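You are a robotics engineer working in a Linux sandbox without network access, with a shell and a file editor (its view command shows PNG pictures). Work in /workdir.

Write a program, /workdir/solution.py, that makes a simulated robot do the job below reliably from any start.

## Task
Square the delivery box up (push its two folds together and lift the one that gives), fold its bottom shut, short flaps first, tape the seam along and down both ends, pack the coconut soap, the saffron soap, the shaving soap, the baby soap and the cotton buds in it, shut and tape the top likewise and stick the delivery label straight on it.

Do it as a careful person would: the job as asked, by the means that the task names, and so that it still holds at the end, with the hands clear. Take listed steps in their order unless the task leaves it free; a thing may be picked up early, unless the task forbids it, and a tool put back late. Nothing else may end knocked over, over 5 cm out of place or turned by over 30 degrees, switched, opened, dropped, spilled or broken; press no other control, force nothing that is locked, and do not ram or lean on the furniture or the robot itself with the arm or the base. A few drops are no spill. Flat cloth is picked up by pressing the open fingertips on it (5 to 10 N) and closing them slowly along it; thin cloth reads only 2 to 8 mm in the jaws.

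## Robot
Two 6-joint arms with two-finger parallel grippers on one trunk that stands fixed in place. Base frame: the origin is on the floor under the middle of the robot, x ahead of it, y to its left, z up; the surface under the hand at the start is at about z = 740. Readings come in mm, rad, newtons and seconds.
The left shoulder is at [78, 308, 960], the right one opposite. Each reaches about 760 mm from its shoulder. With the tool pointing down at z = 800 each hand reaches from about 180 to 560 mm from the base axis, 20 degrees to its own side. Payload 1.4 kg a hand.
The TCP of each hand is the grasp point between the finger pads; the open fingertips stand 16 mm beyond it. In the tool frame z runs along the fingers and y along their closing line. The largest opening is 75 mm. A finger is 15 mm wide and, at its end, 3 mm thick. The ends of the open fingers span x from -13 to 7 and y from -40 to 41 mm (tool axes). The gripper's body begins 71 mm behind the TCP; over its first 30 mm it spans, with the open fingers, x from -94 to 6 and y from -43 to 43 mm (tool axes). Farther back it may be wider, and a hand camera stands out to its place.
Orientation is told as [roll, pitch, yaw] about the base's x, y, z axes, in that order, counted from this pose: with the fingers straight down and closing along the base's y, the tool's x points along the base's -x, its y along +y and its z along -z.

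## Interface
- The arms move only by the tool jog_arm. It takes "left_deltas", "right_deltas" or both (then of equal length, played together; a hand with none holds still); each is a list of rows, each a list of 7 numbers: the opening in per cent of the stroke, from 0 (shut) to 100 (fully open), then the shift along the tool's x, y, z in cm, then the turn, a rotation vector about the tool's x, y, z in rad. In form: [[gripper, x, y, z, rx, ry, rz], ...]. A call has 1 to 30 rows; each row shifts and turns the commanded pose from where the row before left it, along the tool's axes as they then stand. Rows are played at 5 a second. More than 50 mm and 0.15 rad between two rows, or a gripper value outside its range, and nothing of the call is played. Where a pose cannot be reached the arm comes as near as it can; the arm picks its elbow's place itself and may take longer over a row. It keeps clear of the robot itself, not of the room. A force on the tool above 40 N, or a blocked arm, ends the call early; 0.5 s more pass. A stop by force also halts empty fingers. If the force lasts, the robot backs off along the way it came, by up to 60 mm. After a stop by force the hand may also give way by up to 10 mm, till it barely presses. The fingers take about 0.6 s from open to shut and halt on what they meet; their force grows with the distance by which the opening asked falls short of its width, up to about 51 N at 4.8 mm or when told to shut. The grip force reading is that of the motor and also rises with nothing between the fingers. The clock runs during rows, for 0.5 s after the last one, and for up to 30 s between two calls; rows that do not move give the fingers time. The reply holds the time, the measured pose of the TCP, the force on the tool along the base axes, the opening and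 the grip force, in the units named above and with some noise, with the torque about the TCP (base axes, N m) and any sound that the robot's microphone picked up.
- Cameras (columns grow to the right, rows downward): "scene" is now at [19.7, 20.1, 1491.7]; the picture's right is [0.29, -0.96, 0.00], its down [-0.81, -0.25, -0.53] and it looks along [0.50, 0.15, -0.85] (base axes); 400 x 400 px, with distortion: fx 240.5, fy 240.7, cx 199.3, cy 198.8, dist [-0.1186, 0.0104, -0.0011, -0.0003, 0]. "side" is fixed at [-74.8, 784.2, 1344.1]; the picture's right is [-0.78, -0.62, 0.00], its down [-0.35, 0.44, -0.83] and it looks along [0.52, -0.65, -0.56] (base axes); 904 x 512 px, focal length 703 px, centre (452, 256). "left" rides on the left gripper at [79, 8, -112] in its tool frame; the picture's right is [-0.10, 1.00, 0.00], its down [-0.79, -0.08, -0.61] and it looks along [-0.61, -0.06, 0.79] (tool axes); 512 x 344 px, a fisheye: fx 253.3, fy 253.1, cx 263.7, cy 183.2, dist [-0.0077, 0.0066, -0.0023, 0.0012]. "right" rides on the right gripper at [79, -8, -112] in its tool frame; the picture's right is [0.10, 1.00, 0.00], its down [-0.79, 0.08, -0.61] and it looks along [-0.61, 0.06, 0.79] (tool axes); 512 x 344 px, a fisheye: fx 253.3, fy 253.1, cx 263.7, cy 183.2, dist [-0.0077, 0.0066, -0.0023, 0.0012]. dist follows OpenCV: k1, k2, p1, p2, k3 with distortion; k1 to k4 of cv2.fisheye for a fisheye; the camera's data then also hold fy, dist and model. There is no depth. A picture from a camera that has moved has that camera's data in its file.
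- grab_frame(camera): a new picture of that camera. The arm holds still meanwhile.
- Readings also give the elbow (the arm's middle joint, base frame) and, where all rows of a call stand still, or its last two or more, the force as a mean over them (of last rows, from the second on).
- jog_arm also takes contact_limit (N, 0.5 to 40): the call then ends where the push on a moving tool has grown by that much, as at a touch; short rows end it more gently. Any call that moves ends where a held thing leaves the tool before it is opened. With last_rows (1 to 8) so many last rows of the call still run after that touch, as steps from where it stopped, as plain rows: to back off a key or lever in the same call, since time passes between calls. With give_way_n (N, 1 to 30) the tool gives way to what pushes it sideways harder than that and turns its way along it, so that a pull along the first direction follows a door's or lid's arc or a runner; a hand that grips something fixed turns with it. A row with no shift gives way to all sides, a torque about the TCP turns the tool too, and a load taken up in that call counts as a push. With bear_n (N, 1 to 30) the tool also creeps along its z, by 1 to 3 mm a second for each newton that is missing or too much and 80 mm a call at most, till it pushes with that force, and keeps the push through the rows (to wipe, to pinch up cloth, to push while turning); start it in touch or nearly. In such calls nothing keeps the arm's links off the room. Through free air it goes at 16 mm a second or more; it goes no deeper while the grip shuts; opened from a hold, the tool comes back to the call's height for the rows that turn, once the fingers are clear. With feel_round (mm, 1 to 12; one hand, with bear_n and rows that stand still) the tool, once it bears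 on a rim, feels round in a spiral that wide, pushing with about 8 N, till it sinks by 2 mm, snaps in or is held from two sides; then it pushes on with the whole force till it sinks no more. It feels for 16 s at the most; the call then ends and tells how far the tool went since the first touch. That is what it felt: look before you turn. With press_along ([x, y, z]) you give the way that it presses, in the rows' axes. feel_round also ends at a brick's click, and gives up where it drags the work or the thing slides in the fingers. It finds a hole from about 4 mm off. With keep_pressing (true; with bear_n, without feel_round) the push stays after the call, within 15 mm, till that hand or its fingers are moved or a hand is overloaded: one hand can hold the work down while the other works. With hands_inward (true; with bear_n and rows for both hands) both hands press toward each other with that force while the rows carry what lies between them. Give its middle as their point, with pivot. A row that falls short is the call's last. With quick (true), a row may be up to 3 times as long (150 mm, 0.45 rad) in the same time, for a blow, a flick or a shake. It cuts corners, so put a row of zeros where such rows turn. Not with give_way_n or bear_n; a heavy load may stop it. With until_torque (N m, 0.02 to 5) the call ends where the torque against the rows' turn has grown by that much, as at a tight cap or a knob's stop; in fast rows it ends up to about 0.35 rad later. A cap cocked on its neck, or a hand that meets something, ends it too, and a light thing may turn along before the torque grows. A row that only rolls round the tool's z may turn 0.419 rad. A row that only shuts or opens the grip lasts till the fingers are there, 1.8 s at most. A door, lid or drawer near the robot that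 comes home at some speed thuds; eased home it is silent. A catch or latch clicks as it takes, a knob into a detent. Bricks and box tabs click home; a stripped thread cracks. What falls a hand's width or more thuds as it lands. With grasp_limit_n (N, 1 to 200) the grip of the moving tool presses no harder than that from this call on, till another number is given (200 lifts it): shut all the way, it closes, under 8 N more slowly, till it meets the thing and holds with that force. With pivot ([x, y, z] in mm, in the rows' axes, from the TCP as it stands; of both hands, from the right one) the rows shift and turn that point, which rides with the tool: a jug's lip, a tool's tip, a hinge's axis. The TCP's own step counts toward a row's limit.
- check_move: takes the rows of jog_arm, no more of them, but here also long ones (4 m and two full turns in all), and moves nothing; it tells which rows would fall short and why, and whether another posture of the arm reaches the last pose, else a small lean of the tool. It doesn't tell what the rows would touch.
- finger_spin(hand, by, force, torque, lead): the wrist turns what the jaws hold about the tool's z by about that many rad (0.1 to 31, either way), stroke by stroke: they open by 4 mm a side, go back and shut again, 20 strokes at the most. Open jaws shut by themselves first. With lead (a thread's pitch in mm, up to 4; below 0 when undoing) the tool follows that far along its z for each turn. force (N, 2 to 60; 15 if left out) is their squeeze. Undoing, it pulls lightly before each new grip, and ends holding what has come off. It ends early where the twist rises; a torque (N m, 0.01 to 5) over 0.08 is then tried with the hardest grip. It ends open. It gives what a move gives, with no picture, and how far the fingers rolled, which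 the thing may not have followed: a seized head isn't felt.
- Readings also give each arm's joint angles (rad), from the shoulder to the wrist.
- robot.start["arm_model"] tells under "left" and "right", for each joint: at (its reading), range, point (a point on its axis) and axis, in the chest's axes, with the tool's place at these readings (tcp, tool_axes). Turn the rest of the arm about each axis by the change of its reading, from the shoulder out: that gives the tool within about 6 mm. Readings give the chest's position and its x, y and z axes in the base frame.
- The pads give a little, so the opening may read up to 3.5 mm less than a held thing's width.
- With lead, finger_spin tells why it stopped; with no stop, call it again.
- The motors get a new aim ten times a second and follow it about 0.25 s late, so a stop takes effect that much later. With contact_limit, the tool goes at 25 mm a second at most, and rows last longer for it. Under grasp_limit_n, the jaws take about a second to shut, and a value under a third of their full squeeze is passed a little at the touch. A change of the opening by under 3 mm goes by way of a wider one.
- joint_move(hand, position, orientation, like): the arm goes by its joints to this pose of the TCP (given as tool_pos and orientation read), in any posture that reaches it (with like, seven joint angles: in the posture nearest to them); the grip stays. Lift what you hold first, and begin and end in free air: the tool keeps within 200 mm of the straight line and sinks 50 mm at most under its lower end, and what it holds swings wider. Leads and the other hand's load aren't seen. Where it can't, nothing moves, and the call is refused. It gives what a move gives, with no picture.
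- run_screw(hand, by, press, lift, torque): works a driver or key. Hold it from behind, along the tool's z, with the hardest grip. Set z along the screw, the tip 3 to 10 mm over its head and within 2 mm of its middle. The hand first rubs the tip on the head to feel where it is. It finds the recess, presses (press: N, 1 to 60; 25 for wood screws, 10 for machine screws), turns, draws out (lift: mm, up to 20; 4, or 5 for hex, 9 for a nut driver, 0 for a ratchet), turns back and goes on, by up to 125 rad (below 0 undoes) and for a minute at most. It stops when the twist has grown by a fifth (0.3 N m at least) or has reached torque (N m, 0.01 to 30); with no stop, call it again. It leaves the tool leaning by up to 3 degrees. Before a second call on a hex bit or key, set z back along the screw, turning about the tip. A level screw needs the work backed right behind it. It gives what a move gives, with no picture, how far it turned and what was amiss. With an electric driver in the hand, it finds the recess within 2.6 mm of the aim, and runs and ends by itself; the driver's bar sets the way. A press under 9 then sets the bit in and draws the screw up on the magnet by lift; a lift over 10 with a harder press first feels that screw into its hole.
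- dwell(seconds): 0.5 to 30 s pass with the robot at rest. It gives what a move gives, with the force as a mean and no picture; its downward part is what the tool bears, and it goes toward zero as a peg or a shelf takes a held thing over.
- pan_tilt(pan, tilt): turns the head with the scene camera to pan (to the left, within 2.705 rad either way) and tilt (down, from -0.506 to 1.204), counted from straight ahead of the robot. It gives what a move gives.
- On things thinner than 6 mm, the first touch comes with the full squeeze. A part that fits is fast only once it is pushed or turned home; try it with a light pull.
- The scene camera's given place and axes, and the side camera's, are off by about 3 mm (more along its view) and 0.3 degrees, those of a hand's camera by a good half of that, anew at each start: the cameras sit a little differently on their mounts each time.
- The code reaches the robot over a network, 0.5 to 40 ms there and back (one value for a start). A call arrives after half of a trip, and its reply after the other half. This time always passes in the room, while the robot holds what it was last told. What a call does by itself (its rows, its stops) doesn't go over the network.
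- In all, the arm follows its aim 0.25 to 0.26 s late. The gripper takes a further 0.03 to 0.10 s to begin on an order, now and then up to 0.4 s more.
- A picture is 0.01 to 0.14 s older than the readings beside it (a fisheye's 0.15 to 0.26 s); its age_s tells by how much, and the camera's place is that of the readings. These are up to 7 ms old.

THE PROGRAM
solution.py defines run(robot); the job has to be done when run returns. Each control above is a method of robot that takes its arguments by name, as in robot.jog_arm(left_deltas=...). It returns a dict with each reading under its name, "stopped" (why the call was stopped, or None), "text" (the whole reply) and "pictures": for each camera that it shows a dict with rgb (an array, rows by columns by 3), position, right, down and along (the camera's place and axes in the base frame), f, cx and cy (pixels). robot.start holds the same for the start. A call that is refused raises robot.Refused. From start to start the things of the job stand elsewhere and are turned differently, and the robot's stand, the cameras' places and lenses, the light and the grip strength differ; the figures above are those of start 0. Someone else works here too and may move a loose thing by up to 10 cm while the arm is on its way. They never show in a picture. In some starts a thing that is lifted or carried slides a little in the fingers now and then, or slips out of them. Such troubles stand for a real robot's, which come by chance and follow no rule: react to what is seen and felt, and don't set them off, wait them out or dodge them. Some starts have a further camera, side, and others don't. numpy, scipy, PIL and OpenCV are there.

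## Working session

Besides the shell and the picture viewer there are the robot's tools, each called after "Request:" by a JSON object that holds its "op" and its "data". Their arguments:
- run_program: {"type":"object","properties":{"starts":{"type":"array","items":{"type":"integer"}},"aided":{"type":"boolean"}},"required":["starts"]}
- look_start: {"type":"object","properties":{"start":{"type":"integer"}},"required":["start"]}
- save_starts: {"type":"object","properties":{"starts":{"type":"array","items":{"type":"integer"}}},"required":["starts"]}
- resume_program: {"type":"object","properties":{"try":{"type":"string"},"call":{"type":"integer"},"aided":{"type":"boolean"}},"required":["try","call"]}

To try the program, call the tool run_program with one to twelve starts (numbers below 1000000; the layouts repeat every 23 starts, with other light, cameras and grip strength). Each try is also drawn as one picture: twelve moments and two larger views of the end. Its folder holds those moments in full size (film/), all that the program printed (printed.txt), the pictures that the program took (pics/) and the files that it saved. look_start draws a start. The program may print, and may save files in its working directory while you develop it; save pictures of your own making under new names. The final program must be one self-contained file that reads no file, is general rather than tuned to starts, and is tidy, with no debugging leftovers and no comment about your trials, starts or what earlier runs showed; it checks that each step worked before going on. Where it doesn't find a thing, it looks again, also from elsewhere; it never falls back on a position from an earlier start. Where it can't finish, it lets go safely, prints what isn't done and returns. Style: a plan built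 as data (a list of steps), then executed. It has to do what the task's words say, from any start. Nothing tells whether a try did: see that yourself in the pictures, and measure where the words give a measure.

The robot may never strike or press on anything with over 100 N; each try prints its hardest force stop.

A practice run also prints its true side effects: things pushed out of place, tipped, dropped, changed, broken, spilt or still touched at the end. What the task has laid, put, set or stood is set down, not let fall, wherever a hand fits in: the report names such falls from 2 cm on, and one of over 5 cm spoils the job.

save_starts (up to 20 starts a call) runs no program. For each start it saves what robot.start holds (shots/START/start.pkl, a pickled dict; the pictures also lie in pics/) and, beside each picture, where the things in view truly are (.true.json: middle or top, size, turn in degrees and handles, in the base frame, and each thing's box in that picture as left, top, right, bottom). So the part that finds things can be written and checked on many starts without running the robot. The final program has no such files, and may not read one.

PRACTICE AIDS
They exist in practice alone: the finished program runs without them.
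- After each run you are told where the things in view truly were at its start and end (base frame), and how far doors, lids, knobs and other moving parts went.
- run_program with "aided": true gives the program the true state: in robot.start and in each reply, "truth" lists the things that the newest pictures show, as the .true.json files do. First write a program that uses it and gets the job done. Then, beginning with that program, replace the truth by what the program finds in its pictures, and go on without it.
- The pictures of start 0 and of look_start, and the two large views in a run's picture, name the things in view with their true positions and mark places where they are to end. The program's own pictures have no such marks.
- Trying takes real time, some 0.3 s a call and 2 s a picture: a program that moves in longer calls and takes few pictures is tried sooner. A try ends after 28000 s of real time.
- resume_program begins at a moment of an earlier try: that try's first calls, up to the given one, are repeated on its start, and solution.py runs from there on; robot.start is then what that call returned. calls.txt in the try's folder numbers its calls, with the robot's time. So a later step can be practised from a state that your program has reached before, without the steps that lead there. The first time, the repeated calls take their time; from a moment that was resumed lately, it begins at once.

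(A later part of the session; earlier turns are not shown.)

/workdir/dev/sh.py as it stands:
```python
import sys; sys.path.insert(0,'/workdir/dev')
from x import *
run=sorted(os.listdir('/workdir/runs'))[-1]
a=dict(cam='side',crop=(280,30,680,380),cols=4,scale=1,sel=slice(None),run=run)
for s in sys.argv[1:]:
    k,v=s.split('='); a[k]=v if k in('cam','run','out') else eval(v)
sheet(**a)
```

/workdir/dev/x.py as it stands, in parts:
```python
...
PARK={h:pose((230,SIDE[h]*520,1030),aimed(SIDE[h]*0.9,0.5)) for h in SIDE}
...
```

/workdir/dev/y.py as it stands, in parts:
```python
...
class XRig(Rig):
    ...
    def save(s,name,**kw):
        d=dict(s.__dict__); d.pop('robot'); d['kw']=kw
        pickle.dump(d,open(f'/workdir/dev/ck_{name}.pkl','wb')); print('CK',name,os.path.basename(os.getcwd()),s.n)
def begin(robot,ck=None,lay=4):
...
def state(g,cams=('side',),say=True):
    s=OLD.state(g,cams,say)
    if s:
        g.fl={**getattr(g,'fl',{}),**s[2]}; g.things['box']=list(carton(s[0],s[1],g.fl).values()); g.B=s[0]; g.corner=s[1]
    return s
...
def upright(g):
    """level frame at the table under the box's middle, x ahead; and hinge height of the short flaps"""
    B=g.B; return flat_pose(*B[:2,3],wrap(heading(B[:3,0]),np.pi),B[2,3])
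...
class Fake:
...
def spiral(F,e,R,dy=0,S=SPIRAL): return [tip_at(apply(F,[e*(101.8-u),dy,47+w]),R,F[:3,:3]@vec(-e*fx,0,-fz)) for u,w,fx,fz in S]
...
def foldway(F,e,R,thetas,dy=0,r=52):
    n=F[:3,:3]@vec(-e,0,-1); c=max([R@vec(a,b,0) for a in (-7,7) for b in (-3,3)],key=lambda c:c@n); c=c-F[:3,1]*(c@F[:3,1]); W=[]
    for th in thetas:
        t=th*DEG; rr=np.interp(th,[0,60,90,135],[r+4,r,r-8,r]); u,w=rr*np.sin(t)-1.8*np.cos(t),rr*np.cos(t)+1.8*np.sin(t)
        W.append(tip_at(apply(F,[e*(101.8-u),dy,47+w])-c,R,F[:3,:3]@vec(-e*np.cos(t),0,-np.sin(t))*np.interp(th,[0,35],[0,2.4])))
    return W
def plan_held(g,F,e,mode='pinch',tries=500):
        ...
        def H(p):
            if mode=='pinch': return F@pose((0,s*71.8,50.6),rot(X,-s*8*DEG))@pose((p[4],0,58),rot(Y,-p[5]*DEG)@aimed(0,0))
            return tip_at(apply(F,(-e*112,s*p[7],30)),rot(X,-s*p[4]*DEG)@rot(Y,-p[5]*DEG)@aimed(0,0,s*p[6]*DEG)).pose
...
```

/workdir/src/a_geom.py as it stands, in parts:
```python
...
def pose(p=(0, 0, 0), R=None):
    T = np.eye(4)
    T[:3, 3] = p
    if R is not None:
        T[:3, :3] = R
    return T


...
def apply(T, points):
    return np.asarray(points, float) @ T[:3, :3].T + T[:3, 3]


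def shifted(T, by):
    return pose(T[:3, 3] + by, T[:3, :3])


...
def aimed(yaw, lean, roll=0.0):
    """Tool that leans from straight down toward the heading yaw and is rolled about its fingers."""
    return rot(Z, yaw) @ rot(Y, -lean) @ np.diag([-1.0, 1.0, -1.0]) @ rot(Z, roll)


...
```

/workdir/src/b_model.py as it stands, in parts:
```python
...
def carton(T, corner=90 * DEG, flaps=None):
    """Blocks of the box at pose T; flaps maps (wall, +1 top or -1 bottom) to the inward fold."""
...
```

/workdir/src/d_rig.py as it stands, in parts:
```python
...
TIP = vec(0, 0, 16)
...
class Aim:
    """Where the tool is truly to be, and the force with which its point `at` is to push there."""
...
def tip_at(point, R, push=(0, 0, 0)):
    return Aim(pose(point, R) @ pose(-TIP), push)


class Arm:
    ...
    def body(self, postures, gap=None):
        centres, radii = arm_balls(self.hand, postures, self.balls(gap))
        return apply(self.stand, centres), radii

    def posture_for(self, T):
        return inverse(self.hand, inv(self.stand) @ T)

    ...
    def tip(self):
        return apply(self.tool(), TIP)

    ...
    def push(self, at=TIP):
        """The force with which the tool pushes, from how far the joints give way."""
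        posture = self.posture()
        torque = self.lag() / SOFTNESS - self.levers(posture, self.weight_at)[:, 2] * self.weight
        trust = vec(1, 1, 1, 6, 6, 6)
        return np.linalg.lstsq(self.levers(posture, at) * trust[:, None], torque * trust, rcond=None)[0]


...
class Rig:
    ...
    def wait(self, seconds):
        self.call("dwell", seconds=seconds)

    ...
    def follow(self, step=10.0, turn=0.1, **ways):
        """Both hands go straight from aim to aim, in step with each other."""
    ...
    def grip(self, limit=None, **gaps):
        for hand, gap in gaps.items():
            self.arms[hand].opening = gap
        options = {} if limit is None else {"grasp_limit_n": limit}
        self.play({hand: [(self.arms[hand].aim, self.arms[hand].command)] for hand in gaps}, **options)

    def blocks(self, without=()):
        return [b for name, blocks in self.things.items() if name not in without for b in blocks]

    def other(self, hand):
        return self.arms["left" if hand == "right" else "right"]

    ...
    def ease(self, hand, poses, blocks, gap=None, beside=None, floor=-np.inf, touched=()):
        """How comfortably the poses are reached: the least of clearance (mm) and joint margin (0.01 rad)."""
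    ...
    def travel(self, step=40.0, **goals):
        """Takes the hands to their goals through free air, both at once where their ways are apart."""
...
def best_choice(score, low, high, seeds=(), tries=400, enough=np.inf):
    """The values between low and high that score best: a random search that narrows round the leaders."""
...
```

View /workdir/view/a.jpg

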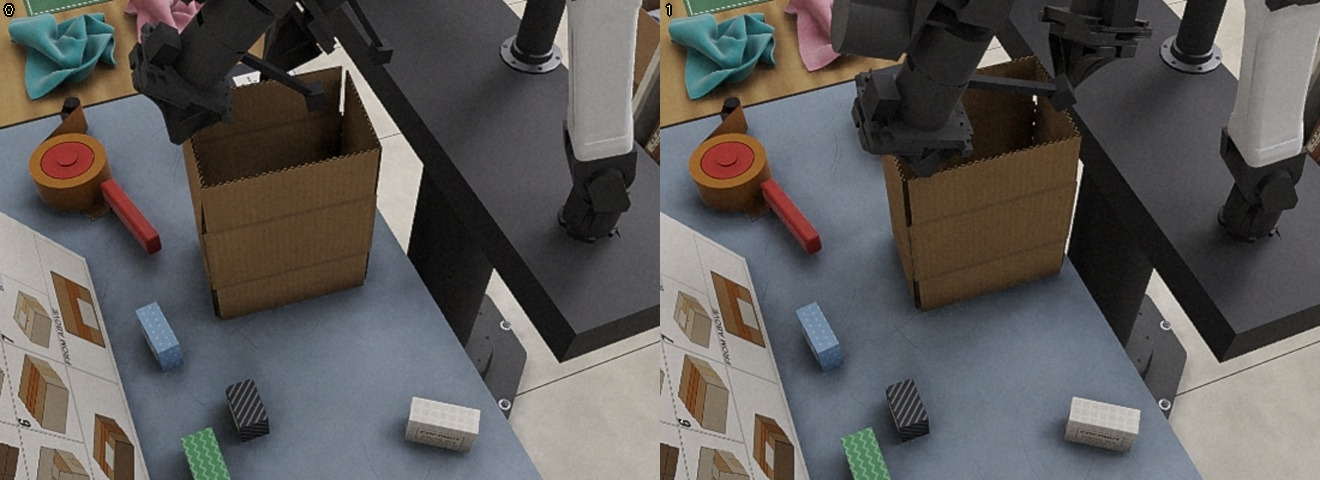

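```bash
cd /workdir; sed -i 's/rot(X,-s\*8\*DEG))@pose((p\[4\],0,58)/rot(X,-s*0*DEG))@pose((p[4],0,58)/' dev/y.py; cat > solution.py <<'E'
import sys; sys.path.insert(0,'/workdir/dev')
from y import *
def run(robot):
    g=begin(robot,'up')
    cams=('side','scene'); state(g,cams)
    for e,hold in ((1,0),(-1,15)):
        F=upright(g); h,R,dy,H=plan_held(g,F,e); o=g.other(h).hand
        g.grip(**{h:0,o:70})
        g.travel(**{o:H@pose((0,0,-45))}); g.follow(**{o:H}); g.grip(**{o:0}); print('gap',g.arms[o].gap); state(g,cams); F=upright(g)
        g.travel(**{h:foldway(F,e,R,[-22],dy)[0]})
        for th in ((-10,0,10,20),(30,45,60),(75,90),(105,120),(135,145)):
            w=foldway(F,e,R,th,dy); g.follow(5,**{h:w}); state(g,cams); print(th,g.arms[h].tip()-apply(w[-1].pose,TIP),g.arms[h].push(),g.arms[o].push())
        if hold: g.wait(hold)
        g.follow(10,**{h:spiral(F,e,R,dy,[(35,0,0,0),(20,50,0,0),(10,70,0,0)])}); state(g,cams)
        g.travel(**{h:PARK[h]}); g.grip(**{o:50}); g.follow(**{o:H@pose((0,0,-45))}); g.travel(**{o:PARK[o]}); state(g,cams)
    g.save('short')
E
```

```text
(no output)
```

Request:
{"op": "resume_program", "data": {"try": "017_start4", "call": 56, "aided": true}}

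```text
start 4: the program crashed; ended at 122 s after 22 calls; force stops 0; side effects: none; picture: runs/023_start4/film.png
truly, at the start (base frame, mm): delivery box middle [410.0, 200.0, 742.0], turned -90.0 degrees; coconut soap middle [316.0, 441.0, 766.0], turned 145.0 degrees; delivery box inside top [365.0, 200.0, 813.0], turned -90.0 degrees; saffron soap middle [543.0, 493.0, 766.0], turned 148.0 degrees; shaving soap middle [514.0, 339.0, 760.0], turned 90.0 degrees; baby soap middle [582.0, 207.0, 764.0], turned 98.0 degrees; cotton buds middle [578.0, 395.0, 762.0], turned -89.0 degrees; delivery label middle [313.0, -135.0, 815.0], turned -90.0 degrees; delivery box back bottom flap middle [324.0, 60.0, 751.0], turned to 0.0 degrees (shut 90.0, open 0.0); label feeder middle [351.0, -135.0, 777.0], turned -90.0 degrees; delivery box back wall middle [410.0, 60.0, 751.0], turned to 178.0 degrees (shut 90.0, open 0.0); delivery box front bottom flap middle [324.0, 200.0, 742.0], turned to 0.0 degrees (shut 90.0, open 0.0); delivery box left bottom flap middle [328.0, 230.0, 748.0], turned to 0.0 degrees (shut 90.0, open 0.0); delivery box back top flap middle [496.0, 60.0, 751.0], turned to 0.0 degrees (shut 90.0, open 0.0); delivery box left wall middle [410.0, 230.0, 748.0], turned to 2.0 degrees (shut 90.0, open 0.0); display hook middle [352.0, 542.0, 751.0], turned -87.0 degrees
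truly, at the end (base frame, mm): delivery box middle [442.0, 194.0, 861.0], turned -175.0 degrees; coconut soap middle [316.0, 441.0, 766.0], turned 145.0 degrees; saffron soap middle [543.0, 493.0, 766.0], turned 148.0 degrees; shaving soap middle [514.0, 339.0, 760.0], turned 90.0 degrees; baby soap middle [582.0, 207.0, 764.0], turned 98.0 degrees; cotton buds middle [578.0, 395.0, 762.0], turned -89.0 degrees; delivery label middle [313.0, -135.0, 815.0], turned -90.0 degrees; delivery box left bottom flap middle [553.0, 131.0, 944.0], turned to -0.6 degrees (shut 90.0, open 0.0); delivery box right bottom flap middle [351.0, 114.0, 944.0], turned to 1.4 degrees (shut 90.0, open 0.0); delivery box left wall middle [553.0, 131.0, 861.0], turned to 92.2 degrees (shut 90.0, open 0.0); delivery box back bottom flap middle [461.0, 52.0, 948.0], turned to 0.5 degrees (shut 90.0, open 0.0); delivery box right wall middle [350.0, 113.0, 861.0], turned to 92.2 degrees (shut 90.0, open 0.0); delivery box front bottom flap middle [442.0, 194.0, 948.0], turned to 0.1 degrees (shut 90.0, open 0.0); delivery box back wall middle [461.0, 51.0, 861.0], turned to 87.8 degrees (shut 90.0, open 0.0); delivery box left top flap middle [553.0, 131.0, 779.0], turned to 0.4 degrees (shut 90.0, open 0.0); delivery box right top flap middle [351.0, 114.0, 779.0], turned to 1.3 degrees (shut 90.0, open 0.0)
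truly, parts that move: delivery box back bottom flap turns from 90 (shut) to 0 (open) degrees: 0 at the start, 0 to 1.2 on the way, 0.5 at the end; delivery box back wall turns from 90 (shut) to 0 (open) degrees: 178 at the start, 81.1 to 178 on the way, 87.8 at the end; delivery box front bottom flap turns from 90 (shut) to 0 (open) degrees: 0 at the start, 0 to 0.1 on the way, 0.1 at the end; delivery box left bottom flap turns from 90 (shut) to 0 (open) degrees: 0 at the start, -6.9 to 13.9 on the way, -0.6 at the end; delivery box back top flap turns from 90 (shut) to 0 (open) degrees: 0 at the start, 0 to 0.8 on the way, 0.5 at the end; delivery box left wall turns from 90 (shut) to 0 (open) degrees: 2 at the start, 2 to 98.9 on the way, 92.2 at the end; delivery box right bottom flap turns from 90 (shut) to 0 (open) degrees: 0 at the start, 0 to 7.3 on the way, 1.4 at the end; delivery box right wall turns from 90 (shut) to 0 (open) degrees: 86.1 at the start, 84.5 to 98.9 on the way, 92.2 at the end
left 1 29 [ 13.  19.  98.  18. -84.  58.] | right 1 6 [ 33.  56. -61.  19. -76.  73.] | 
gap 0.0
64 box [456. 127. 861.] x [-1.   -0.07  0.  ] z [ 0. -0.  1.] c 84.5 bb=1 fb=0 lb=-0 rb=4 bt=0 rt=1
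68 box [440. 127. 861.] x [-1.   -0.09 -0.  ] z [-0.  0.  1.] c 96.7 bb=1 fb=0 lb=7 rb=5 lt=0 rt=1
(-10, 0, 10, 20) [0.88 3.8  3.72] [-0.97 -0.32 -1.34] [ 2.64  0.48 -3.33]
71 box [437. 126. 861.] x [-1.   -0.09  0.  ] z [0. 0. 1.] c 98.6 bb=0 fb=0 lb=14 rb=5 lt=0 rt=1
(30, 45, 60) [18.72  2.56 29.22] [-0.55 -0.57 -7.39] [ 2.45  0.29 -3.2 ]
74 box [438. 125. 861.] x [-1.   -0.09  0.  ] z [0. 0. 1.] c 98.6 bb=0 fb=0 lb=7 rb=5 lt=0 rt=1
(75, 90) [30.66  2.28 56.09] [  3.03  -1.2  -12.79] [ 2.54  0.38 -3.17]
77 box [441. 123. 862.] x [-1.   -0.06  0.01] z [ 0.01 -0.    1.  ] c 98.9 bb=0 fb=0 lb=-7 rb=4 lt=0 rt=1
(105, 120) [53.67 -0.58 82.1 ] [  3.24  -1.48 -14.25] [ 2.54  0.46 -3.14]
! 78 jog_arm stopped in row 5 (left hand): the arm was blocked (hand on something outside); the commanded pose is now the measured one
Traceback (most recent call last):
  File "solution.py", line 12, in run
    w=foldway(F,e,R,th,dy); g.follow(5,**{h:w}); state(g,cams); print(th,g.arms[h].tip()-apply(w[-1].pose,TIP),g.arms[h].push(),g.arms[o].push())
                            ~~~~~~~~^^^^^^^^^^^
  File "/workdir/src/d_rig.py", line 168, in follow
    self.play({hand: track[1:] for hand, track in tracks.items()})
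    ~~~~~~~~~^^^^^^^^^^^^^^^^^^^^^^^^^^^^^^^^^^^^^^^^^^^^^^^^^^^^^
  File "/workdir/src/d_rig.py", line 151, in play
    raise Stopped(reply["stopped"] or "a hand could not go all the way")
d_rig.Stopped: stopped in row 5 (left hand): the arm was blocked (hand on something outside); the commanded pose is now the measured one
```

```bash
cd /workdir; cat >> dev/y.py <<'E'
def foldway(F,e,R,thetas,dy=0,r=54,give=7):
    n=F[:3,:3]@vec(-e,0,-1); c=max([R@vec(a,b,0) for a in (-7,7) for b in (-3,3)],key=lambda c:c@n); c=c-F[:3,1]*(c@F[:3,1]); W=[]
    for th in thetas:
        t=th*DEG; f=np.interp(th,[0,15],[0,3.0]); u,w=r*np.sin(t)-1.8*np.cos(t)+give*f*np.cos(t)*(1 if th<90 else .5),r*np.cos(t)+1.8*np.sin(t)
        W.append(tip_at(apply(F,[e*(101.8-u),dy,47+w])-c,R,F[:3,:3]@vec(-e*np.cos(t),0,-np.sin(t))*f))
    return W
def plan_held(g,F,e,tries=500,hands=SIDE):
    C=carton(F); others=g.blocks(['box']); res=[]
    for h in hands:
        o=g.other(h).hand; s=SIDE[o]; side='back' if s>0 else 'front'
        R=lambda p:rot(X,-SIDE[h]*p[0]*DEG)@rot(Y,-p[1]*DEG)@aimed(0,0,SIDE[h]*p[2]*DEG)
        H=lambda p:F@pose((p[4],s*71.8,50.6+58),rot(Y,-p[5]*DEG)@aimed(0,0))
        def score(p,floor):
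            v=g.ease(o,[H(p)],others,50,None,floor,list(C.values()))
            if v<=floor: return v
            v=min(v,10+g.ease(o,[H(p)],[C['left',1],C['right',1]],50))
            if v<=floor: return v
            W=foldway(F,e,R(p),(-25,45,90,135),p[3]*SIDE[h]); bes=g.arms[o].body(g.arms[o].posture_for(H(p))[0],0)
            v=min(v,g.ease(h,W,others,0,bes,floor))
            if v<=floor: return v
            return min(v,18+g.ease(h,W,[C['front',1],C['back',1],C['left'],C['right']],0))
        sc,v=best_choice(score,(-20,-20,-120,-20,-85,-20),(40,60,120,20,85,80),tries=tries); print(h,e,round(sc),v.round(0),end=' | '); res.append((sc,h,R(v),v[3]*SIDE[h],H(v)))
    print(); return max(res,key=lambda r:r[0])[1:]
E
cat > solution.py <<'E'
import sys; sys.path.insert(0,'/workdir/dev')
from y import *
def run(robot):
    g=begin(robot,'up')
    cams=('side','scene'); state(g,cams)
    for e,hold in ((1,0),(-1,15)):
        F=upright(g); h,R,dy,H=plan_held(g,F,e); o=g.other(h).hand
        g.grip(**{h:0,o:50})
        g.travel(**{o:shifted(H,Z*40)}); g.follow(**{o:H}); g.grip(**{o:0}); print('gap',g.last[o+'_finger_gap'],g.last[o+'_finger_force'],g.last[h+'_finger_gap'],g.last[h+'_finger_force']); state(g,cams); F=upright(g)
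        g.travel(**{h:foldway(F,e,R,[-22],dy)[0]})
        for th in ((-10,0,8,15),(30,),(45,60),(75,90),(105,120),(135,145)):
            w=foldway(F,e,R,th,dy); g.follow(5,**{h:w,o:[Aim(H,-a.push*(1,1,0)-Z*3) for a in w]}); state(g,cams[:1]); print(th,g.arms[h].tip()-apply(w[-1].pose,TIP),g.arms[h].push(),g.arms[o].push())
        if hold: g.wait(hold)
        g.follow(10,**{h:spiral(F,e,R,dy,[(45,0,0,0),(30,50,0,0),(20,70,0,0)]),o:H}); state(g,cams)
        g.travel(**{h:PARK[h]}); g.grip(**{o:50}); g.follow(**{o:shifted(H,Z*40)}); g.travel(**{o:PARK[o]}); state(g,cams)
    g.save('short')
E
```

```text
(no output)
```

Request:
{"op": "resume_program", "data": {"try": "017_start4", "call": 56, "aided": true}}

```text
start 4: the program ran to its end; ended at 194 s after 59 calls; force stops 0; side effects: none; picture: runs/024_start4/film.png
truly, at the start (base frame, mm): delivery box middle [410.0, 200.0, 742.0], turned -90.0 degrees; coconut soap middle [316.0, 441.0, 766.0], turned 145.0 degrees; delivery box inside top [365.0, 200.0, 813.0], turned -90.0 degrees; saffron soap middle [543.0, 493.0, 766.0], turned 148.0 degrees; shaving soap middle [514.0, 339.0, 760.0], turned 90.0 degrees; baby soap middle [582.0, 207.0, 764.0], turned 98.0 degrees; cotton buds middle [578.0, 395.0, 762.0], turned -89.0 degrees; delivery label middle [313.0, -135.0, 815.0], turned -90.0 degrees; delivery box back bottom flap middle [324.0, 60.0, 751.0], turned to 0.0 degrees (shut 90.0, open 0.0); label feeder middle [351.0, -135.0, 777.0], turned -90.0 degrees; delivery box back wall middle [410.0, 60.0, 751.0], turned to 178.0 degrees (shut 90.0, open 0.0); delivery box front bottom flap middle [324.0, 200.0, 742.0], turned to 0.0 degrees (shut 90.0, open 0.0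); delivery box left bottom flap middle [328.0, 230.0, 748.0], turned to 0.0 degrees (shut 90.0, open 0.0); delivery box back top flap middle [496.0, 60.0, 751.0], turned to 0.0 degrees (shut 90.0, open 0.0); delivery box left wall middle [410.0, 230.0, 748.0], turned to 2.0 degrees (shut 90.0, open 0.0); display hook middle [352.0, 542.0, 751.0], turned -87.0 degrees
truly, at the end (base frame, mm): delivery box middle [409.0, 203.0, 861.0], turned -177.0 degrees; coconut soap middle [316.0, 441.0, 766.0], turned 145.0 degrees; delivery box inside top [413.0, 131.0, 906.0], turned -177.0 degrees; saffron soap middle [543.0, 493.0, 766.0], turned 148.0 degrees; shaving soap middle [514.0, 339.0, 760.0], turned 90.0 degrees; baby soap middle [582.0, 207.0, 764.0], turned 98.0 degrees; cotton buds middle [578.0, 395.0, 762.0], turned -89.0 degrees; delivery label middle [313.0, -135.0, 815.0], turned -90.0 degrees; display hook middle [352.0, 542.0, 751.0], turned -87.0 degrees; pink face cloth middle [381.0, -421.0, 760.0], its own corners [[315.0, -353.0, 748.0], [306.0, -480.0, 744.0], [458.0, -497.0, 745.0], [459.0, -319.0, 743.0]], 33% lying open; display hook middle [352.0, 603.0, 751.0], turned -92.0 degrees; display hook middle [352.0, 659.0, 751.0], turned -88.0 degrees; red price ticket middle [465.0, 535.0, 755.0], turned -87.0 degrees; delivery box front bottom flap middle [409.0, 203.0, 948.0], turned to 0.0 degrees (shut 90.0, open 0.0); thumb nut middle [465.0, 605.0, 747.0], turned -90.0 degrees; purple bath sock middle [430.0, -674.0, 745.0], its own corners (two of the hem, then the upper outer ends) [[311.0, -576.0, 748.0], [400.0, -739.0, 746.0], [582.0, -737.0, 747.0], [579.0, -675.0, 750.0]], the middle of its top edge [414.0, -656.0, 745.0], 100%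 lying open
truly, parts that move: delivery box back bottom flap turns from 90 (shut) to 0 (open) degrees: 0 at the start, -1.1 to 0.4 on the way, -0.6 at the end; delivery box back wall turns from 90 (shut) to 0 (open) degrees: 178 at the start, 63.6 to 178 on the way, 82.2 at the end; delivery box front bottom flap turns from 90 (shut) to 0 (open) degrees: 0 at the start, -0.7 to 1 on the way, 0 at the end; delivery box left bottom flap turns from 90 (shut) to 0 (open) degrees: 0 at the start, -4.8 to 13.2 on the way, 1.4 at the end; delivery box back top flap turns from 90 (shut) to 0 (open) degrees: 0 at the start, -0.1 to 2.7 on the way, 1 at the end; delivery box left wall turns from 90 (shut) to 0 (open) degrees: 2 at the start, 2 to 116.4 on the way, 97.8 at the end; delivery box right bottom flap turns from 90 (shut) to 0 (open) degrees: 0 at the start, -2.8 to 10 on the way, 1 at the end; delivery box right wall turns from 90 (shut) to 0 (open) degrees: 86.1 at the start, 86 to 116.4 on the way, 97.8 at the end
b=0 bt=1 rt=1
67 box [399. 121. 861.] x [-1.   -0.03 -0.  ] z [-0.  0.  1.] c 104.7 bb=-0 fb=0 lb=11 rb=0 lt=0 rt=1
(-10, 0, 8, 15) [-0.49 -0.62 -0.13] [-3.08  0.46 -0.72] [ 3.34 -0.12 -3.25]
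69 box [398. 121. 861.] x [-1.   -0.03 -0.  ] z [-0. -0.  1.] c 105.2 bb=-1 fb=0 lb=11 rb=0 lt=0 rt=1
(30,) [9.13 0.56 5.2 ] [-3.9   0.61 -1.94] [ 3.21 -0.14 -3.37]
71 box [398. 121. 861.] x [-1.   -0.03  0.  ] z [ 0. -0.  1.] c 105.1 bb=-1 fb=0 lb=12 rb=0 lt=0 rt=1
(45, 60) [22.94  0.75 25.33] [-2.24 -1.08 -7.16] [ 2.26 -0.14 -3.44]
73 box [398. 121. 861.] x [-1.   -0.03  0.  ] z [0. 0. 1.] c 105.2 bb=-1 fb=0 lb=13 rb=0 lt=0 rt=1
(75, 90) [32.44  0.1  38.  ] [-0.2  -2.09 -9.72] [ 0.91 -0.13 -3.63]
75 box [397. 122. 861.] x [-1.   -0.03 -0.  ] z [-0. -0.  1.] c 105.3 bb=-1 fb=0 lb=13 rb=0 lt=0 rt=1
(105, 120) [40.54  1.4  44.83] [ 1.16 -2.52 -9.92] [ 0.06 -0.15 -3.97]
77 box [397. 118. 861.] x [-1.   -0.02 -0.  ] z [-0.  0.  1.] c 105.3 bb=0 fb=0 lb=-5 rb=0 bt=3 lt=0
(135, 145) [45.16  3.6  68.62] [  5.87  -4.9  -14.73] [-0.36  0.36 -4.26]
80 box [402. 127. 862.] x [-1.   -0.04  0.  ] z [0. 0. 1.] c 96.8 bb=-1 fb=0 lb=2 rb=0 bt=1 lt=0
left -1 11 [ 36.  43. -59.  20.  13.  44.] | right -1 19 [ 39.  11. 109.  -5.  74.  13.] | 
gap 2.4 60.0 0.0 41.1
92 box [409. 130. 861.] x [-1.   -0.04 -0.  ] z [-0. -0.  1.] c 91.3 bb=-1 fb=-0 lb=2 rb=0 ft=-1 lt=0
95 box [426. 132. 862.] x [-1.   -0.04  0.  ] z [ 0. -0.  1.] c 105.0 bb=-1 fb=-0 lb=2 rb=10 rt=1
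(-10, 0, 8, 15) [-4.83 -0.74  3.13] [ 3.64  1.01 -2.18] [-2.73 -0.19 -2.83]
97 box [429. 133. 861.] x [-1.   -0.04  0.  ] z [ 0. -0.  1.] c 106.0 bb=-1 fb=-0 lb=2 rb=10 rt=1
(30,) [-13.74  -0.36   6.93] [ 5.15  2.35 -4.77] [-2.43 -0.22 -2.56]
99 box [434. 135. 861.] x [-1.   -0.04  0.  ] z [ 0. -0.  1.] c 110.3 bb=-1 fb=-1 lb=1 rb=9 rt=1
(45, 60) [-24.63  -2.27   0.4 ] [ 5.28  2.44 -5.75] [-1.57 -0.2  -2.4 ]
101 box [442. 140. 861.] x [-1.   -0.04 -0.  ] z [-0.  0.  1.] c 116.4 bb=-1 fb=0 lb=1 rb=2 rt=1
(75, 90) [-14.38  -9.39 -12.86] [ 1.83  1.25 -2.72] [-0.14 -0.36 -2.47]
103 box [441. 144. 861.] x [-1.   -0.04  0.  ] z [ 0. -0.  1.] c 116.4 bb=-1 fb=1 lb=1 rb=-3 rt=0
(105, 120) [-4.9  -1.97 13.33] [ 1.31  4.44 -8.44] [ 1.27 -0.84 -2.4 ]
105 box [427. 137. 861.] x [-1.   -0.04  0.  ] z [0. 0. 1.] c 102.8 bb=-1 fb=1 lb=1 rb=1 rt=0
(135, 145) [-19.59  -6.99 -11.48] [-0.2   0.54 -1.78] [ 2.14 -0.67 -2.38]
109 box [431. 135. 862.] x [-1.   -0.05 -0.  ] z [-0. -0.  1.] c 104.8 bb=-1 fb=0 lb=1 rb=2 ft=-0 rt=0
CK short 024_start4 115
```

```bash
cd /workdir; for r in 018 019 020 021; do echo == $r; cut -c1-170 runs/${r}_start4/printed.txt | head -42; done
```

```text
== 018
-32.254401396115604 1 [-60.  27.  25.  -8.] [42. 31. -2.  9.] -7.254401396115604
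! 59 jog_arm ['right hand out of reach, approached as far as the arm can: row 21 (row 21: the arm would meet the other arm; short by 24.0 mm and 0.087 rad)']
Traceback (most recent call last):
  File "solution.py", line 8, in run
    g.travel(**{h:w[0] for h,w in W(-35).items()})
    ~~~~~~~~^^^^^^^^^^^^^^^^^^^^^^^^^^^^^^^^^^^^^^
  File "/workdir/src/d_rig.py", line 271, in travel
    self.follow(48, 0.145, **{hand: [self.arms[hand].pose_for(q) for q in paths[hand]] for hand in group})
    ~~~~~~~~~~~^^^^^^^^^^^^^^^^^^^^^^^^^^^^^^^^^^^^^^^^^^^^^^^^^^^^^^^^^^^^^^^^^^^^^^^^^^^^^^^^^^^^^^^^^^^
  File "/workdir/src/d_rig.py", line 168, in follow
    self.play({hand: track[1:] for hand, track in tracks.items()})
    ~~~~~~~~~^^^^^^^^^^^^^^^^^^^^^^^^^^^^^^^^^^^^^^^^^^^^^^^^^^^^^
  File "/workdir/src/d_rig.py", line 151, in play
    raise Stopped(reply["stopped"] or "a hand could not go all the way")
d_rig.Stopped: a hand could not go all the way
== 019
{'stopped': None, 'text': 'every row is in reach', 'every row is in reach': '', 'pictures': {}}
{'stopped': None, 'text': 'every row is in reach', 'every row is in reach': '', 'pictures': {}}
{'stopped': None, 'text': 'every row is in reach', 'every row is in reach': '', 'pictures': {}}
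== 020
left 1 1 [58. 23. 49.] | right 1 -3 [25. 49. 75.] | 
60 box [417. 121. 861.] x [-1.   -0.01 -0.  ] z [-0.  0.  1.] c 86.6 bb=0 fb=0 lb=5 rb=0 lt=0
[ 5.82  3.03 10.08] [-0.84 -0.61 -3.23]
62 box [416. 120. 861.] x [-1.   -0.01 -0.  ] z [-0.  0.  1.] c 87.2 bb=0 fb=0 lb=14 rb=0 lt=0
[18.52  2.14 28.89] [-0.81 -1.3  -9.02]
64 box [355. 127. 862.] x [-1.    0.02  0.  ] z [0. 0. 1.] c 86.5 bb=0 fb=0 lb=20 rb=0 bt=1 ft=-0 lt=0
[-4.29  5.9   4.23] [ 1.04 -1.15 -5.83]
66 box [392. 123. 884.] x [-0.96  0.02  0.28] z [ 0.28 -0.02  0.96] c 86.6 bb=0 fb=-0 lb=59 bt=2 ft=-2 lt=0
[20.54  1.38 31.  ] [  1.65  -2.08 -10.45]
69 box [362. 129. 861.] x [-1.    0.05 -0.  ] z [-0. -0.  1.] c 86.5 bb=0 fb=-0 lb=26 rb=0 ft=-1 lt=0
left -1 14 [ 142.    0. -142.] | right -1 10 [19. 41. 50.] | 
75 box [362. 130. 861.] x [-1.    0.05  0.  ] z [ 0. -0.  1.] c 86.5 bb=0 fb=-0 lb=26 rb=14 rt=1
[-1.58 -0.24 12.33] [ 0.46 -0.72 -8.99]
77 box [381. 128. 861.] x [-1.    0.04  0.  ] z [ 0. -0.  1.] c 85.8 bb=0 fb=-0 lb=26 rb=37 rt=1
[ 7.12 -3.26  5.63] [ 0.43 -0.28 -6.39]
79 box [425. 126. 861.] x [-1.    0.02  0.  ] z [0. 0. 1.] c 85.8 bb=-0 fb=-0 lb=26 rb=33 bt=1 rt=1
[ 5.89 -3.15  3.03] [-0.82 -0.01 -5.2 ]
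81 box [425. 126. 861.] x [-1.    0.02 -0.  ] z [-0.  0.  1.] c 85.7 bb=-0 fb=-0 rb=43 bt=1 ft=-0 rt=1
[14.64 -8.32 31.8 ] [ -1.02  -2.03 -21.63]
85 box [429. 127. 861.] x [-1.    0.03  0.  ] z [0. 0. 1.] c 85.8 bb=-0 fb=-0 lb=26 rb=23 bt=1 rt=1
CK short 020_start4 88
== 021
61 box [378. 118. 861.] x [-1.   -0.07 -0.  ] z [-0. -0.  1.] c 86.2 bb=0 fb=0 lb=2 rb=0 ft=-0 lt=0
(0, 10, 20) [ -9.38   7.75 -24.47] [-1.02  0.3   0.31]
63 box [336. 114. 861.] x [-0.99 -0.12 -0.  ] z [-0. -0.  1.] c 86.1 bb=0 fb=0 lb=2 bt=1 ft=-0 lt=0
(30, 45, 60) [-10.73   6.88 -15.29] [-0.03 -0.   -1.08]
65 box [319. 112. 861.] x [-0.99 -0.13  0.  ] z [ 0. -0.  1.] c 86.1 bb=0 fb=0 lb=3 bt=1 ft=-0 lt=0
(75, 90) [-5.49  5.6  -6.12] [ 0.46 -0.56 -2.35]
67 box [310. 112. 861.] x [-0.99 -0.14 -0.  ] z [-0.  0.  1.] c 86.1 bb=0 fb=0 lb=2 bt=1 ft=-0 lt=0
(105, 120) [-12.27   7.55 -10.75] [ 0.69 -0.64 -1.85]
69 box [316. 113. 866.] x [-0.99 -0.13  0.04] z [0.04 0.   1.  ] c 86.1 bb=0 fb=0 lb=-0 bt=1 ft=-0 lt=0
(135, 145) [-9.68  7.42 -1.54] [ 2.13 -1.65 -5.3 ]
72 box [315. 115. 861.] x [-0.99 -0.11  0.  ] z [0. 0. 1.] c 86.0 bb=0 fb=0 lb=-0 rb=0 ft=-0 lt=0
79 box [316. 116. 861.] x [-0.99 -0.11  0.  ] z [0. 0. 1.] c 86.7 bb=0 fb=0 lb=-0 rb=12 rt=1
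(0, 10, 20) [-7.94  1.29  2.75] [ 0.66 -0.22 -6.44]
81 box [331. 117. 861.] x [-0.99 -0.11  0.  ] z [0. 0. 1.] c 85.7 bb=-0 fb=0 lb=-0 rb=40 rt=1
(30, 45, 60) [-4.37  1.22  4.32] [ 0.27 -0.51 -6.74]
83 box [375. 117. 861.] x [-1.   -0.09  0.  ] z [ 0. -0.  1.] c 85.0 bb=-1 fb=0 rb=39 bt=1 ft=0 rt=1
(75, 90) [ 6.67 -0.37  8.01] [-1.13 -1.48 -8.1 ]
85 box [379. 115. 861.] x [-1.   -0.08 -0.  ] z [-0. -0.  1.] c 85.1 bb=-1 fb=0 rb=45 bt=2 ft=-2 rt=1
(105, 120) [ 8.79  0.68 22.54] [ -1.26  -4.32 -18.35]
87 box [380. 107. 861.] x [-1.   -0.09 -0.  ] z [-0. -0.  1.] c 84.9 bb=-2 fb=0 rb=49 bt=8 ft=-6 rt=1
(135, 145) [19.18 -8.68 31.31] [ -1.54  -5.57 -23.75]
91 box [395. 114. 861.] x [-1.   -0.07  0.  ] z [0. 0. 1.] c 85.6 bb=-2 fb=0 lb=-0 rb=27 bt=1 rt=1
CK short 021_start4 94
```

```bash
cd /workdir
cat >> dev/y.py <<'E'
def pairway(F,h,thetas,half=71.8,hz=50.6,lean=35,pitch=20,roll=0,f=3.5,r=50,dx=0):
    s=SIDE[h]; R=F[:3,:3]@rot(X,-s*lean*DEG)@rot(Y,-pitch*DEG)@aimed(0,0,s*roll*DEG); W=[]
    for th in thetas:
        ff=f
        if isinstance(th,tuple): th,ff=th
        t=th*DEG; n=F[:3,:3]@vec(0,-s*np.cos(t),-np.sin(t)); c=max([R@vec(a,b,0) for a in (-7,7) for b in (-3,3)],key=lambda c:c@n)@n
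        W.append(tip_at(apply(F,[dx,s*(half-r*np.sin(t)),hz+r*np.cos(t)])-n*(c+1.8),R,n*np.interp(th,[0,15],[0,ff])))
    return W
E
cat > solution.py <<'E'
import sys; sys.path.insert(0,'/workdir/dev')
from y import *
def run(robot):
    g=begin(robot,'up')
    cams=('side','scene'); state(g,cams); F=upright(g)
    g.grip(left=0,right=0)
    g.travel(**{h:pairway(F,h,[-25])[0] for h in SIDE})
    def go(*th):
        w={h:pairway(F,h,th) for h in SIDE}; g.follow(6,**w); state(g,cams); print('    ',th,*[f"{(g.arms[h].tip()-apply(w[h][-1].pose,TIP)).round()} {g.arms[h].push().round(1)}" for h in SIDE])
    go(0,8); go(15); go(30); go(45,60); go((45,0),(20,0),0)
    go(30,45,60,75,90); go((75,0),(60,0),(30,0))
    go(60,75,90,105); go((90,0),(60,0),(40,0))
    go(60,75,90,105,120); go((90,0),(60,0),(40,0))
    go(60,75,90,105,120); g.wait(15); go((90,0),(60,0),(40,0)); g.wait(15); state(g,cams)
    go(60,75,90,105,120,135); go(150); go((90,0),(60,0),(40,0))
E
```

```text
(no output)
```

Request:
{"op": "resume_program", "data": {"try": "017_start4", "call": 56, "aided": true}}

```text
start 4: the program ran to its end; ended at 175 s after 56 calls; force stops 0; side effects: order carton right bottom is still touched; picture: runs/025_start4/film.png
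truly, at the start (base frame, mm): delivery box middle [410.0, 200.0, 742.0], turned -90.0 degrees; coconut soap middle [316.0, 441.0, 766.0], turned 145.0 degrees; delivery box inside top [365.0, 200.0, 813.0], turned -90.0 degrees; saffron soap middle [543.0, 493.0, 766.0], turned 148.0 degrees; shaving soap middle [514.0, 339.0, 760.0], turned 90.0 degrees; baby soap middle [582.0, 207.0, 764.0], turned 98.0 degrees; cotton buds middle [578.0, 395.0, 762.0], turned -89.0 degrees; delivery label middle [313.0, -135.0, 815.0], turned -90.0 degrees; delivery box back bottom flap middle [324.0, 60.0, 751.0], turned to 0.0 degrees (shut 90.0, open 0.0); label feeder middle [351.0, -135.0, 777.0], turned -90.0 degrees; delivery box back wall middle [410.0, 60.0, 751.0], turned to 178.0 degrees (shut 90.0, open 0.0); delivery box front bottom flap middle [324.0, 200.0, 742.0], turned to 0.0 degrees (shut 90.0, open 0.0); delivery box left bottom flap middle [328.0, 230.0, 748.0], turned to 0.0 degrees (shut 90.0, open 0.0); delivery box back top flap middle [496.0, 60.0, 751.0], turned to 0.0 degrees (shut 90.0, open 0.0); delivery box left wall middle [410.0, 230.0, 748.0], turned to 2.0 degrees (shut 90.0, open 0.0); display hook middle [352.0, 542.0, 751.0], turned -87.0 degrees
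truly, at the end (base frame, mm): delivery box middle [564.0, 154.0, 872.0], turned 153.0 degrees; coconut soap middle [316.0, 441.0, 766.0], turned 145.0 degrees; delivery box inside top [534.0, 84.0, 909.0], turned 153.0 degrees; saffron soap middle [543.0, 493.0, 766.0], turned 148.0 degrees; shaving soap middle [514.0, 339.0, 760.0], turned 90.0 degrees; baby soap middle [602.0, 209.0, 764.0], turned 116.0 degrees; cotton buds middle [578.0, 395.0, 762.0], turned -89.0 degrees; delivery label middle [313.0, -135.0, 815.0], turned -90.0 degrees; delivery box right bottom flap middle [415.0, 159.0, 967.0], turned to -1.0 degrees (shut 90.0, open 0.0); delivery box back bottom flap middle [440.0, 83.0, 958.0], turned to 1.1 degrees (shut 90.0, open 0.0); delivery box right wall middle [410.0, 171.0, 885.0], turned to 50.2 degrees (shut 90.0, open 0.0); delivery box back wall middle [434.0, 95.0, 872.0], turned to 129.8 degrees (shut 90.0, open 0.0); delivery box right top flap middle [404.0, 183.0, 804.0], turned to 0.4 degrees (shut 90.0, open 0.0); delivery box front bottom flap middle [570.0, 140.0, 958.0], turned to 1.2 degrees (shut 90.0, open 0.0); delivery box left bottom flap middle [594.0, 65.0, 941.0], turned to -1.1 degrees (shut 90.0, open 0.0); delivery box back top flap middle [428.0, 108.0, 787.0], turned to -0.4 degrees (shut 90.0, open 0.0)
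truly, parts that move: delivery box back bottom flap turns from 90 (shut) to 0 (open) degrees: 0 at the start, 0 to 11.4 on the way, 1.1 at the end; delivery box back wall turns from 90 (shut) to 0 (open) degrees: 178 at the start, 93.9 to 178 on the way, 129.8 at the end; delivery box front bottom flap turns from 90 (shut) to 0 (open) degrees: 0 at the start, 0 to 13.8 on the way, 1.2 at the end; delivery box left bottom flap turns from 90 (shut) to 0 (open) degrees: 0 at the start, -1.3 to 0 on the way, -1.1 at the end; delivery box back top flap turns from 90 (shut) to 0 (open) degrees: 0 at the start, -6.3 to 0.8 on the way, -0.4 at the end; delivery box left wall turns from 90 (shut) to 0 (open) degrees: 2 at the start, 2 to 86.1 on the way, 49.6 at the end; delivery box right bottom flap turns from 90 (shut) to 0 (open) degrees: 0 at the start, -1.3 to 0 on the way, -1 at the end; delivery box right wall turns from 90 (shut) to 0 (open) degrees: 86.1 at the start, 17.5 to 86.1 on the way, 50.2 at the end
-8.3] [  6. -40.  -5.] [ 1.6 11.  -8.1]
75 box [414. 120. 861.] x [-0.99 -0.1  -0.  ] z [-0. -0.  1.] c 78.1 bb=2 fb=2 lb=-0 rb=0 ft=-0
     ((45, 0), (20, 0), 0) [-4.  1. -5.] [-0.5  0.4  1.5] [-3. -2. -2.] [ 0.6  0.7 -0.1]
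78 box [440. 129. 861.] x [-0.97 -0.24  0.  ] z [ 0. -0.  1.] c 24.6 bb=2 fb=2 lb=-1 rb=-1 ft=0 rt=1
     (30, 45, 60, 75, 90) [ -9.  13. -14.] [ 1.1 -2.4 -2.3] [ -4. -12.  -4.] [ 1.3  3.3 -5.3]
81 box [444. 121. 862.] x [-1.    0.02 -0.  ] z [-0.    0.01  1.  ] c 43.9 bb=1 fb=1 lb=-1 rb=-1 bt=-1 ft=0
     ((75, 0), (60, 0), (30, 0)) [-1.  3. -6.] [-0.4  0.1  1.6] [ 0. -2. -5.] [-0.2  0.1  1. ]
84 box [446. 126. 861.] x [-0.99 -0.1  -0.  ] z [ 0. -0.  1.] c 19.7 bb=2 fb=2 lb=-1 rb=-1 bt=-6
     (60, 75, 90, 105) [0. 8. 8.] [ 2.5 -4.2 -8.8] [-5. -5.  9.] [ 2.4  3.2 -7.6]
87 box [443. 121. 862.] x [-1.    0.03  0.  ] z [ 0. -0.  1.] c 36.0 bb=1 fb=2 lb=-1 rb=-1 bt=-1 rt=1
     ((90, 0), (60, 0), (40, 0)) [-2.  4. -6.] [-0.2 -0.2  1.4] [-3. -3. -9.] [0.  0.  1.4]
90 box [448. 124. 861.] x [-1.   -0.07  0.  ] z [0. 0. 1.] c 17.5 bb=2 fb=2 lb=-1 rb=-1 bt=-6 rt=1
     (60, 75, 90, 105, 120) [ 2.  1. 21.] [  3.8  -4.4 -11.9] [-2. -1. 23.] [ 3.   3.9 -9.8]
93 box [449. 127. 869.] x [-0.98  0.16  0.09] z [ 0.07 -0.13  0.99] c 36.2 bb=1 fb=2 lb=-1 rb=-1 bt=-1 rt=1
     ((90, 0), (60, 0), (40, 0)) [-1.  4. -7.] [-0.3  0.2  1.6] [ -2.  -3. -10.] [-0.5 -0.8  1.9]
96 box [452. 123. 861.] x [-1.    0.06  0.  ] z [-0. -0.  1.] c 17.6 bb=1 fb=2 lb=-1 rb=-1 bt=-6 ft=-3 rt=1
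     (60, 75, 90, 105, 120) [ 2.  3. 21.] [  3.8  -4.5 -12. ] [-3.  2. 22.] [ 2.9  2.7 -9.2]
100 box [450. 127. 870.] x [-0.99  0.13  0.1 ] z [ 0.08 -0.14  0.99] c 35.9 bb=1 fb=1 lb=-1 rb=-1 bt=-1 ft=-1 rt=1
     ((90, 0), (60, 0), (40, 0)) [-1.  1. -7.] [-0.8  0.7  2.8] [  0.  -4. -11.] [-0.2 -0.5  1.9]
103 box [450. 128. 870.] x [-0.99  0.14  0.1 ] z [ 0.08 -0.14  0.99] c 36.3 bb=1 fb=1 lb=-1 rb=-1 rt=1
106 box [464. 120. 861.] x [-0.99  0.11  0.  ] z [ 0. -0.  1.] c 36.0 bb=1 fb=1 rb=-1 bt=-0 ft=1 rt=0
     (60, 75, 90, 105, 120, 135) [ -6.  14. -14.] [ 0.   0.5 -0.1] [ -1. -10.  -2.] [ 0.9  0.5 -4.1]
109 box [470. 114. 861.] x [-0.99  0.16  0.  ] z [ 0. -0.  1.] c 49.6 bb=1 fb=1 rb=-1 bt=-0 ft=1 rt=0
     (150,) [ -2.  16. -10.] [ 0.8 -0.9 -1.2] [ -6. -21. -20.] [ 0.5  0.3 -0.5]
112 box [499. 124. 872.] x [-0.89  0.45  0.13] z [ 0.07 -0.15  0.99] c 50.2 bb=1 fb=1 lb=-1 rb=-1 bt=-0 rt=0
     ((90, 0), (60, 0), (40, 0)) [-3.  2. -6.] [-0.4  0.4  1.5] [ 0.  0. -7.] [-0.6 -1.1  1.9]
```

```bash
cd /workdir; head -12 runs/025_start4/printed.txt; python3 dev/sh.py run=025 cam=side cols=4 scale=0.8 'sel=slice(0,4)'
```

```text
63 box [423. 122. 861.] x [-1.   -0.02  0.  ] z [ 0. -0.  1.] c 86.1 bb=4 fb=3 lb=-0 rb=0 ft=-0
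     (0, 8) [-2.  2. -1.] [ 0.5 -2.1 -0.8] [-4. -1.  2.] [ 0.7  2.2 -1.4]
66 box [423. 121. 861.] x [-1.   -0.03 -0.  ] z [-0. -0.  1.] c 85.8 bb=9 fb=8 lb=-0 rb=0 ft=-0
     (15,) [-2.  3. -0.] [ 0.8 -4.2 -1.8] [-2. -3.  2.] [ 0.7  4.5 -2.3]
69 box [424. 121. 861.] x [-1.   -0.03 -0.  ] z [-0. -0.  1.] c 85.8 bb=11 fb=12 lb=-0 rb=0 bt=1
     (30,) [ 0. 14. -4.] [ 1.1 -6.4 -3.5] [  0. -16.  -3.] [ 0.7  6.4 -3.8]
72 box [425. 121. 861.] x [-1.   -0.03 -0.  ] z [-0. -0.  1.] c 84.3 bb=11 fb=14 lb=-0 rb=0 bt=1
     (45, 60) [ 9. 37. -2.] [  2.4 -11.3  -8.3] [  6. -40.  -5.] [ 1.6 11.  -8.1]
75 box [414. 120. 861.] x [-0.99 -0.1  -0.  ] z [-0. -0.  1.] c 78.1 bb=2 fb=2 lb=-0 rb=0 ft=-0
     ((45, 0), (20, 0), 0) [-4.  1. -5.] [-0.5  0.4  1.5] [-3. -2. -2.] [ 0.6  0.7 -0.1]
78 box [440. 129. 861.] x [-0.97 -0.24  0.  ] z [ 0. -0.  1.] c 24.6 bb=2 fb=2 lb=-1 rb=-1 ft=0 rt=1
     (30, 45, 60, 75, 90) [ -9.  13. -14.] [ 1.1 -2.4 -2.3] [ -4. -12.  -4.] [ 1.3  3.3 -5.3]
```

View /workdir/view/a.jpg

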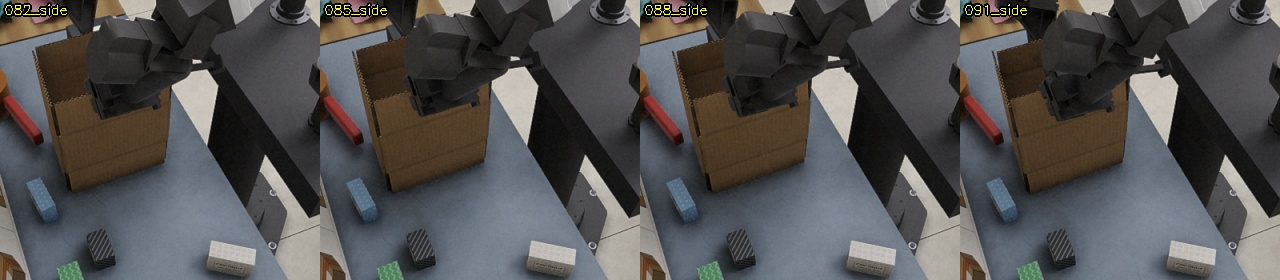

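```bash
cd /workdir; cat >> dev/y.py <<'E'
def pair_aim(F,h,R,th,f,half=71.8,hz=50.6,r=56,dx=0):
    s=SIDE[h]; t=th*DEG; n=F[:3,:3]@vec(0,-s*np.cos(t),-np.sin(t)); c=max([R@vec(a,b,0) for a in (-7,7) for b in (-3,3)],key=lambda c:c@n)@n
    return tip_at(apply(F,[dx,s*(half-r*np.sin(t)),hz+r*np.cos(t)])-n*(c+1.8),R,n*f),n
def pair_fold(g,F,R,thetas,f0=0,say=True,**kw):
    f={h:f0 for h in R}
    for th in thetas:
        A={h:pair_aim(F,h,R[h],th,f[h],**kw) for h in R}
        g.follow(6,**{h:A[h][0] for h in R})
        for h in R: f[h]=max(0,g.arms[h].push()@A[h][1])
        if say: print('    ',th,*[f"{(g.arms[h].tip()-apply(A[h][0].pose,TIP)).round()} {g.arms[h].push().round(1)} f={f[h]:.1f}" for h in R])
def pair_R(F,lean=35,pitch=20,roll=0): return {h:F[:3,:3]@rot(X,-s*lean*DEG)@rot(Y,-pitch*DEG)@aimed(0,0,s*roll*DEG) for h,s in SIDE.items()}
E
cat > solution.py <<'E'
import sys; sys.path.insert(0,'/workdir/dev')
from y import *
def run(robot):
    g=begin(robot,'up')
    cams=('side','scene'); state(g,cams); F=upright(g); R=pair_R(F)
    g.grip(left=0,right=0)
    g.travel(**{h:pair_aim(F,h,R[h],-25,0)[0] for h in SIDE})
    def go(*th,f0=6,r=56): pair_fold(g,F,R,th,f0,r=r); state(g,cams)
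    def back(*th): g.follow(8,**{h:[pair_aim(F,h,R[h],t,0,r=50)[0] for t in th] for h in SIDE}); state(g,cams)
    go(0,f0=0); go(15,25,35); go(45,60); back(30,20)
    go(60,75,90,r=50); back(60,50)
    go(90,105,r=50); back(70,60)
    go(105,115,r=50); back(80,70)
    go(105,115,r=50); g.wait(15); state(g,cams); print([a.push() for a in g.arms.values()]); back(80,70); g.wait(15); state(g,cams)
    go(115,125,135,145,r=50); back(90,70)
E
```

```text
(no output)
```

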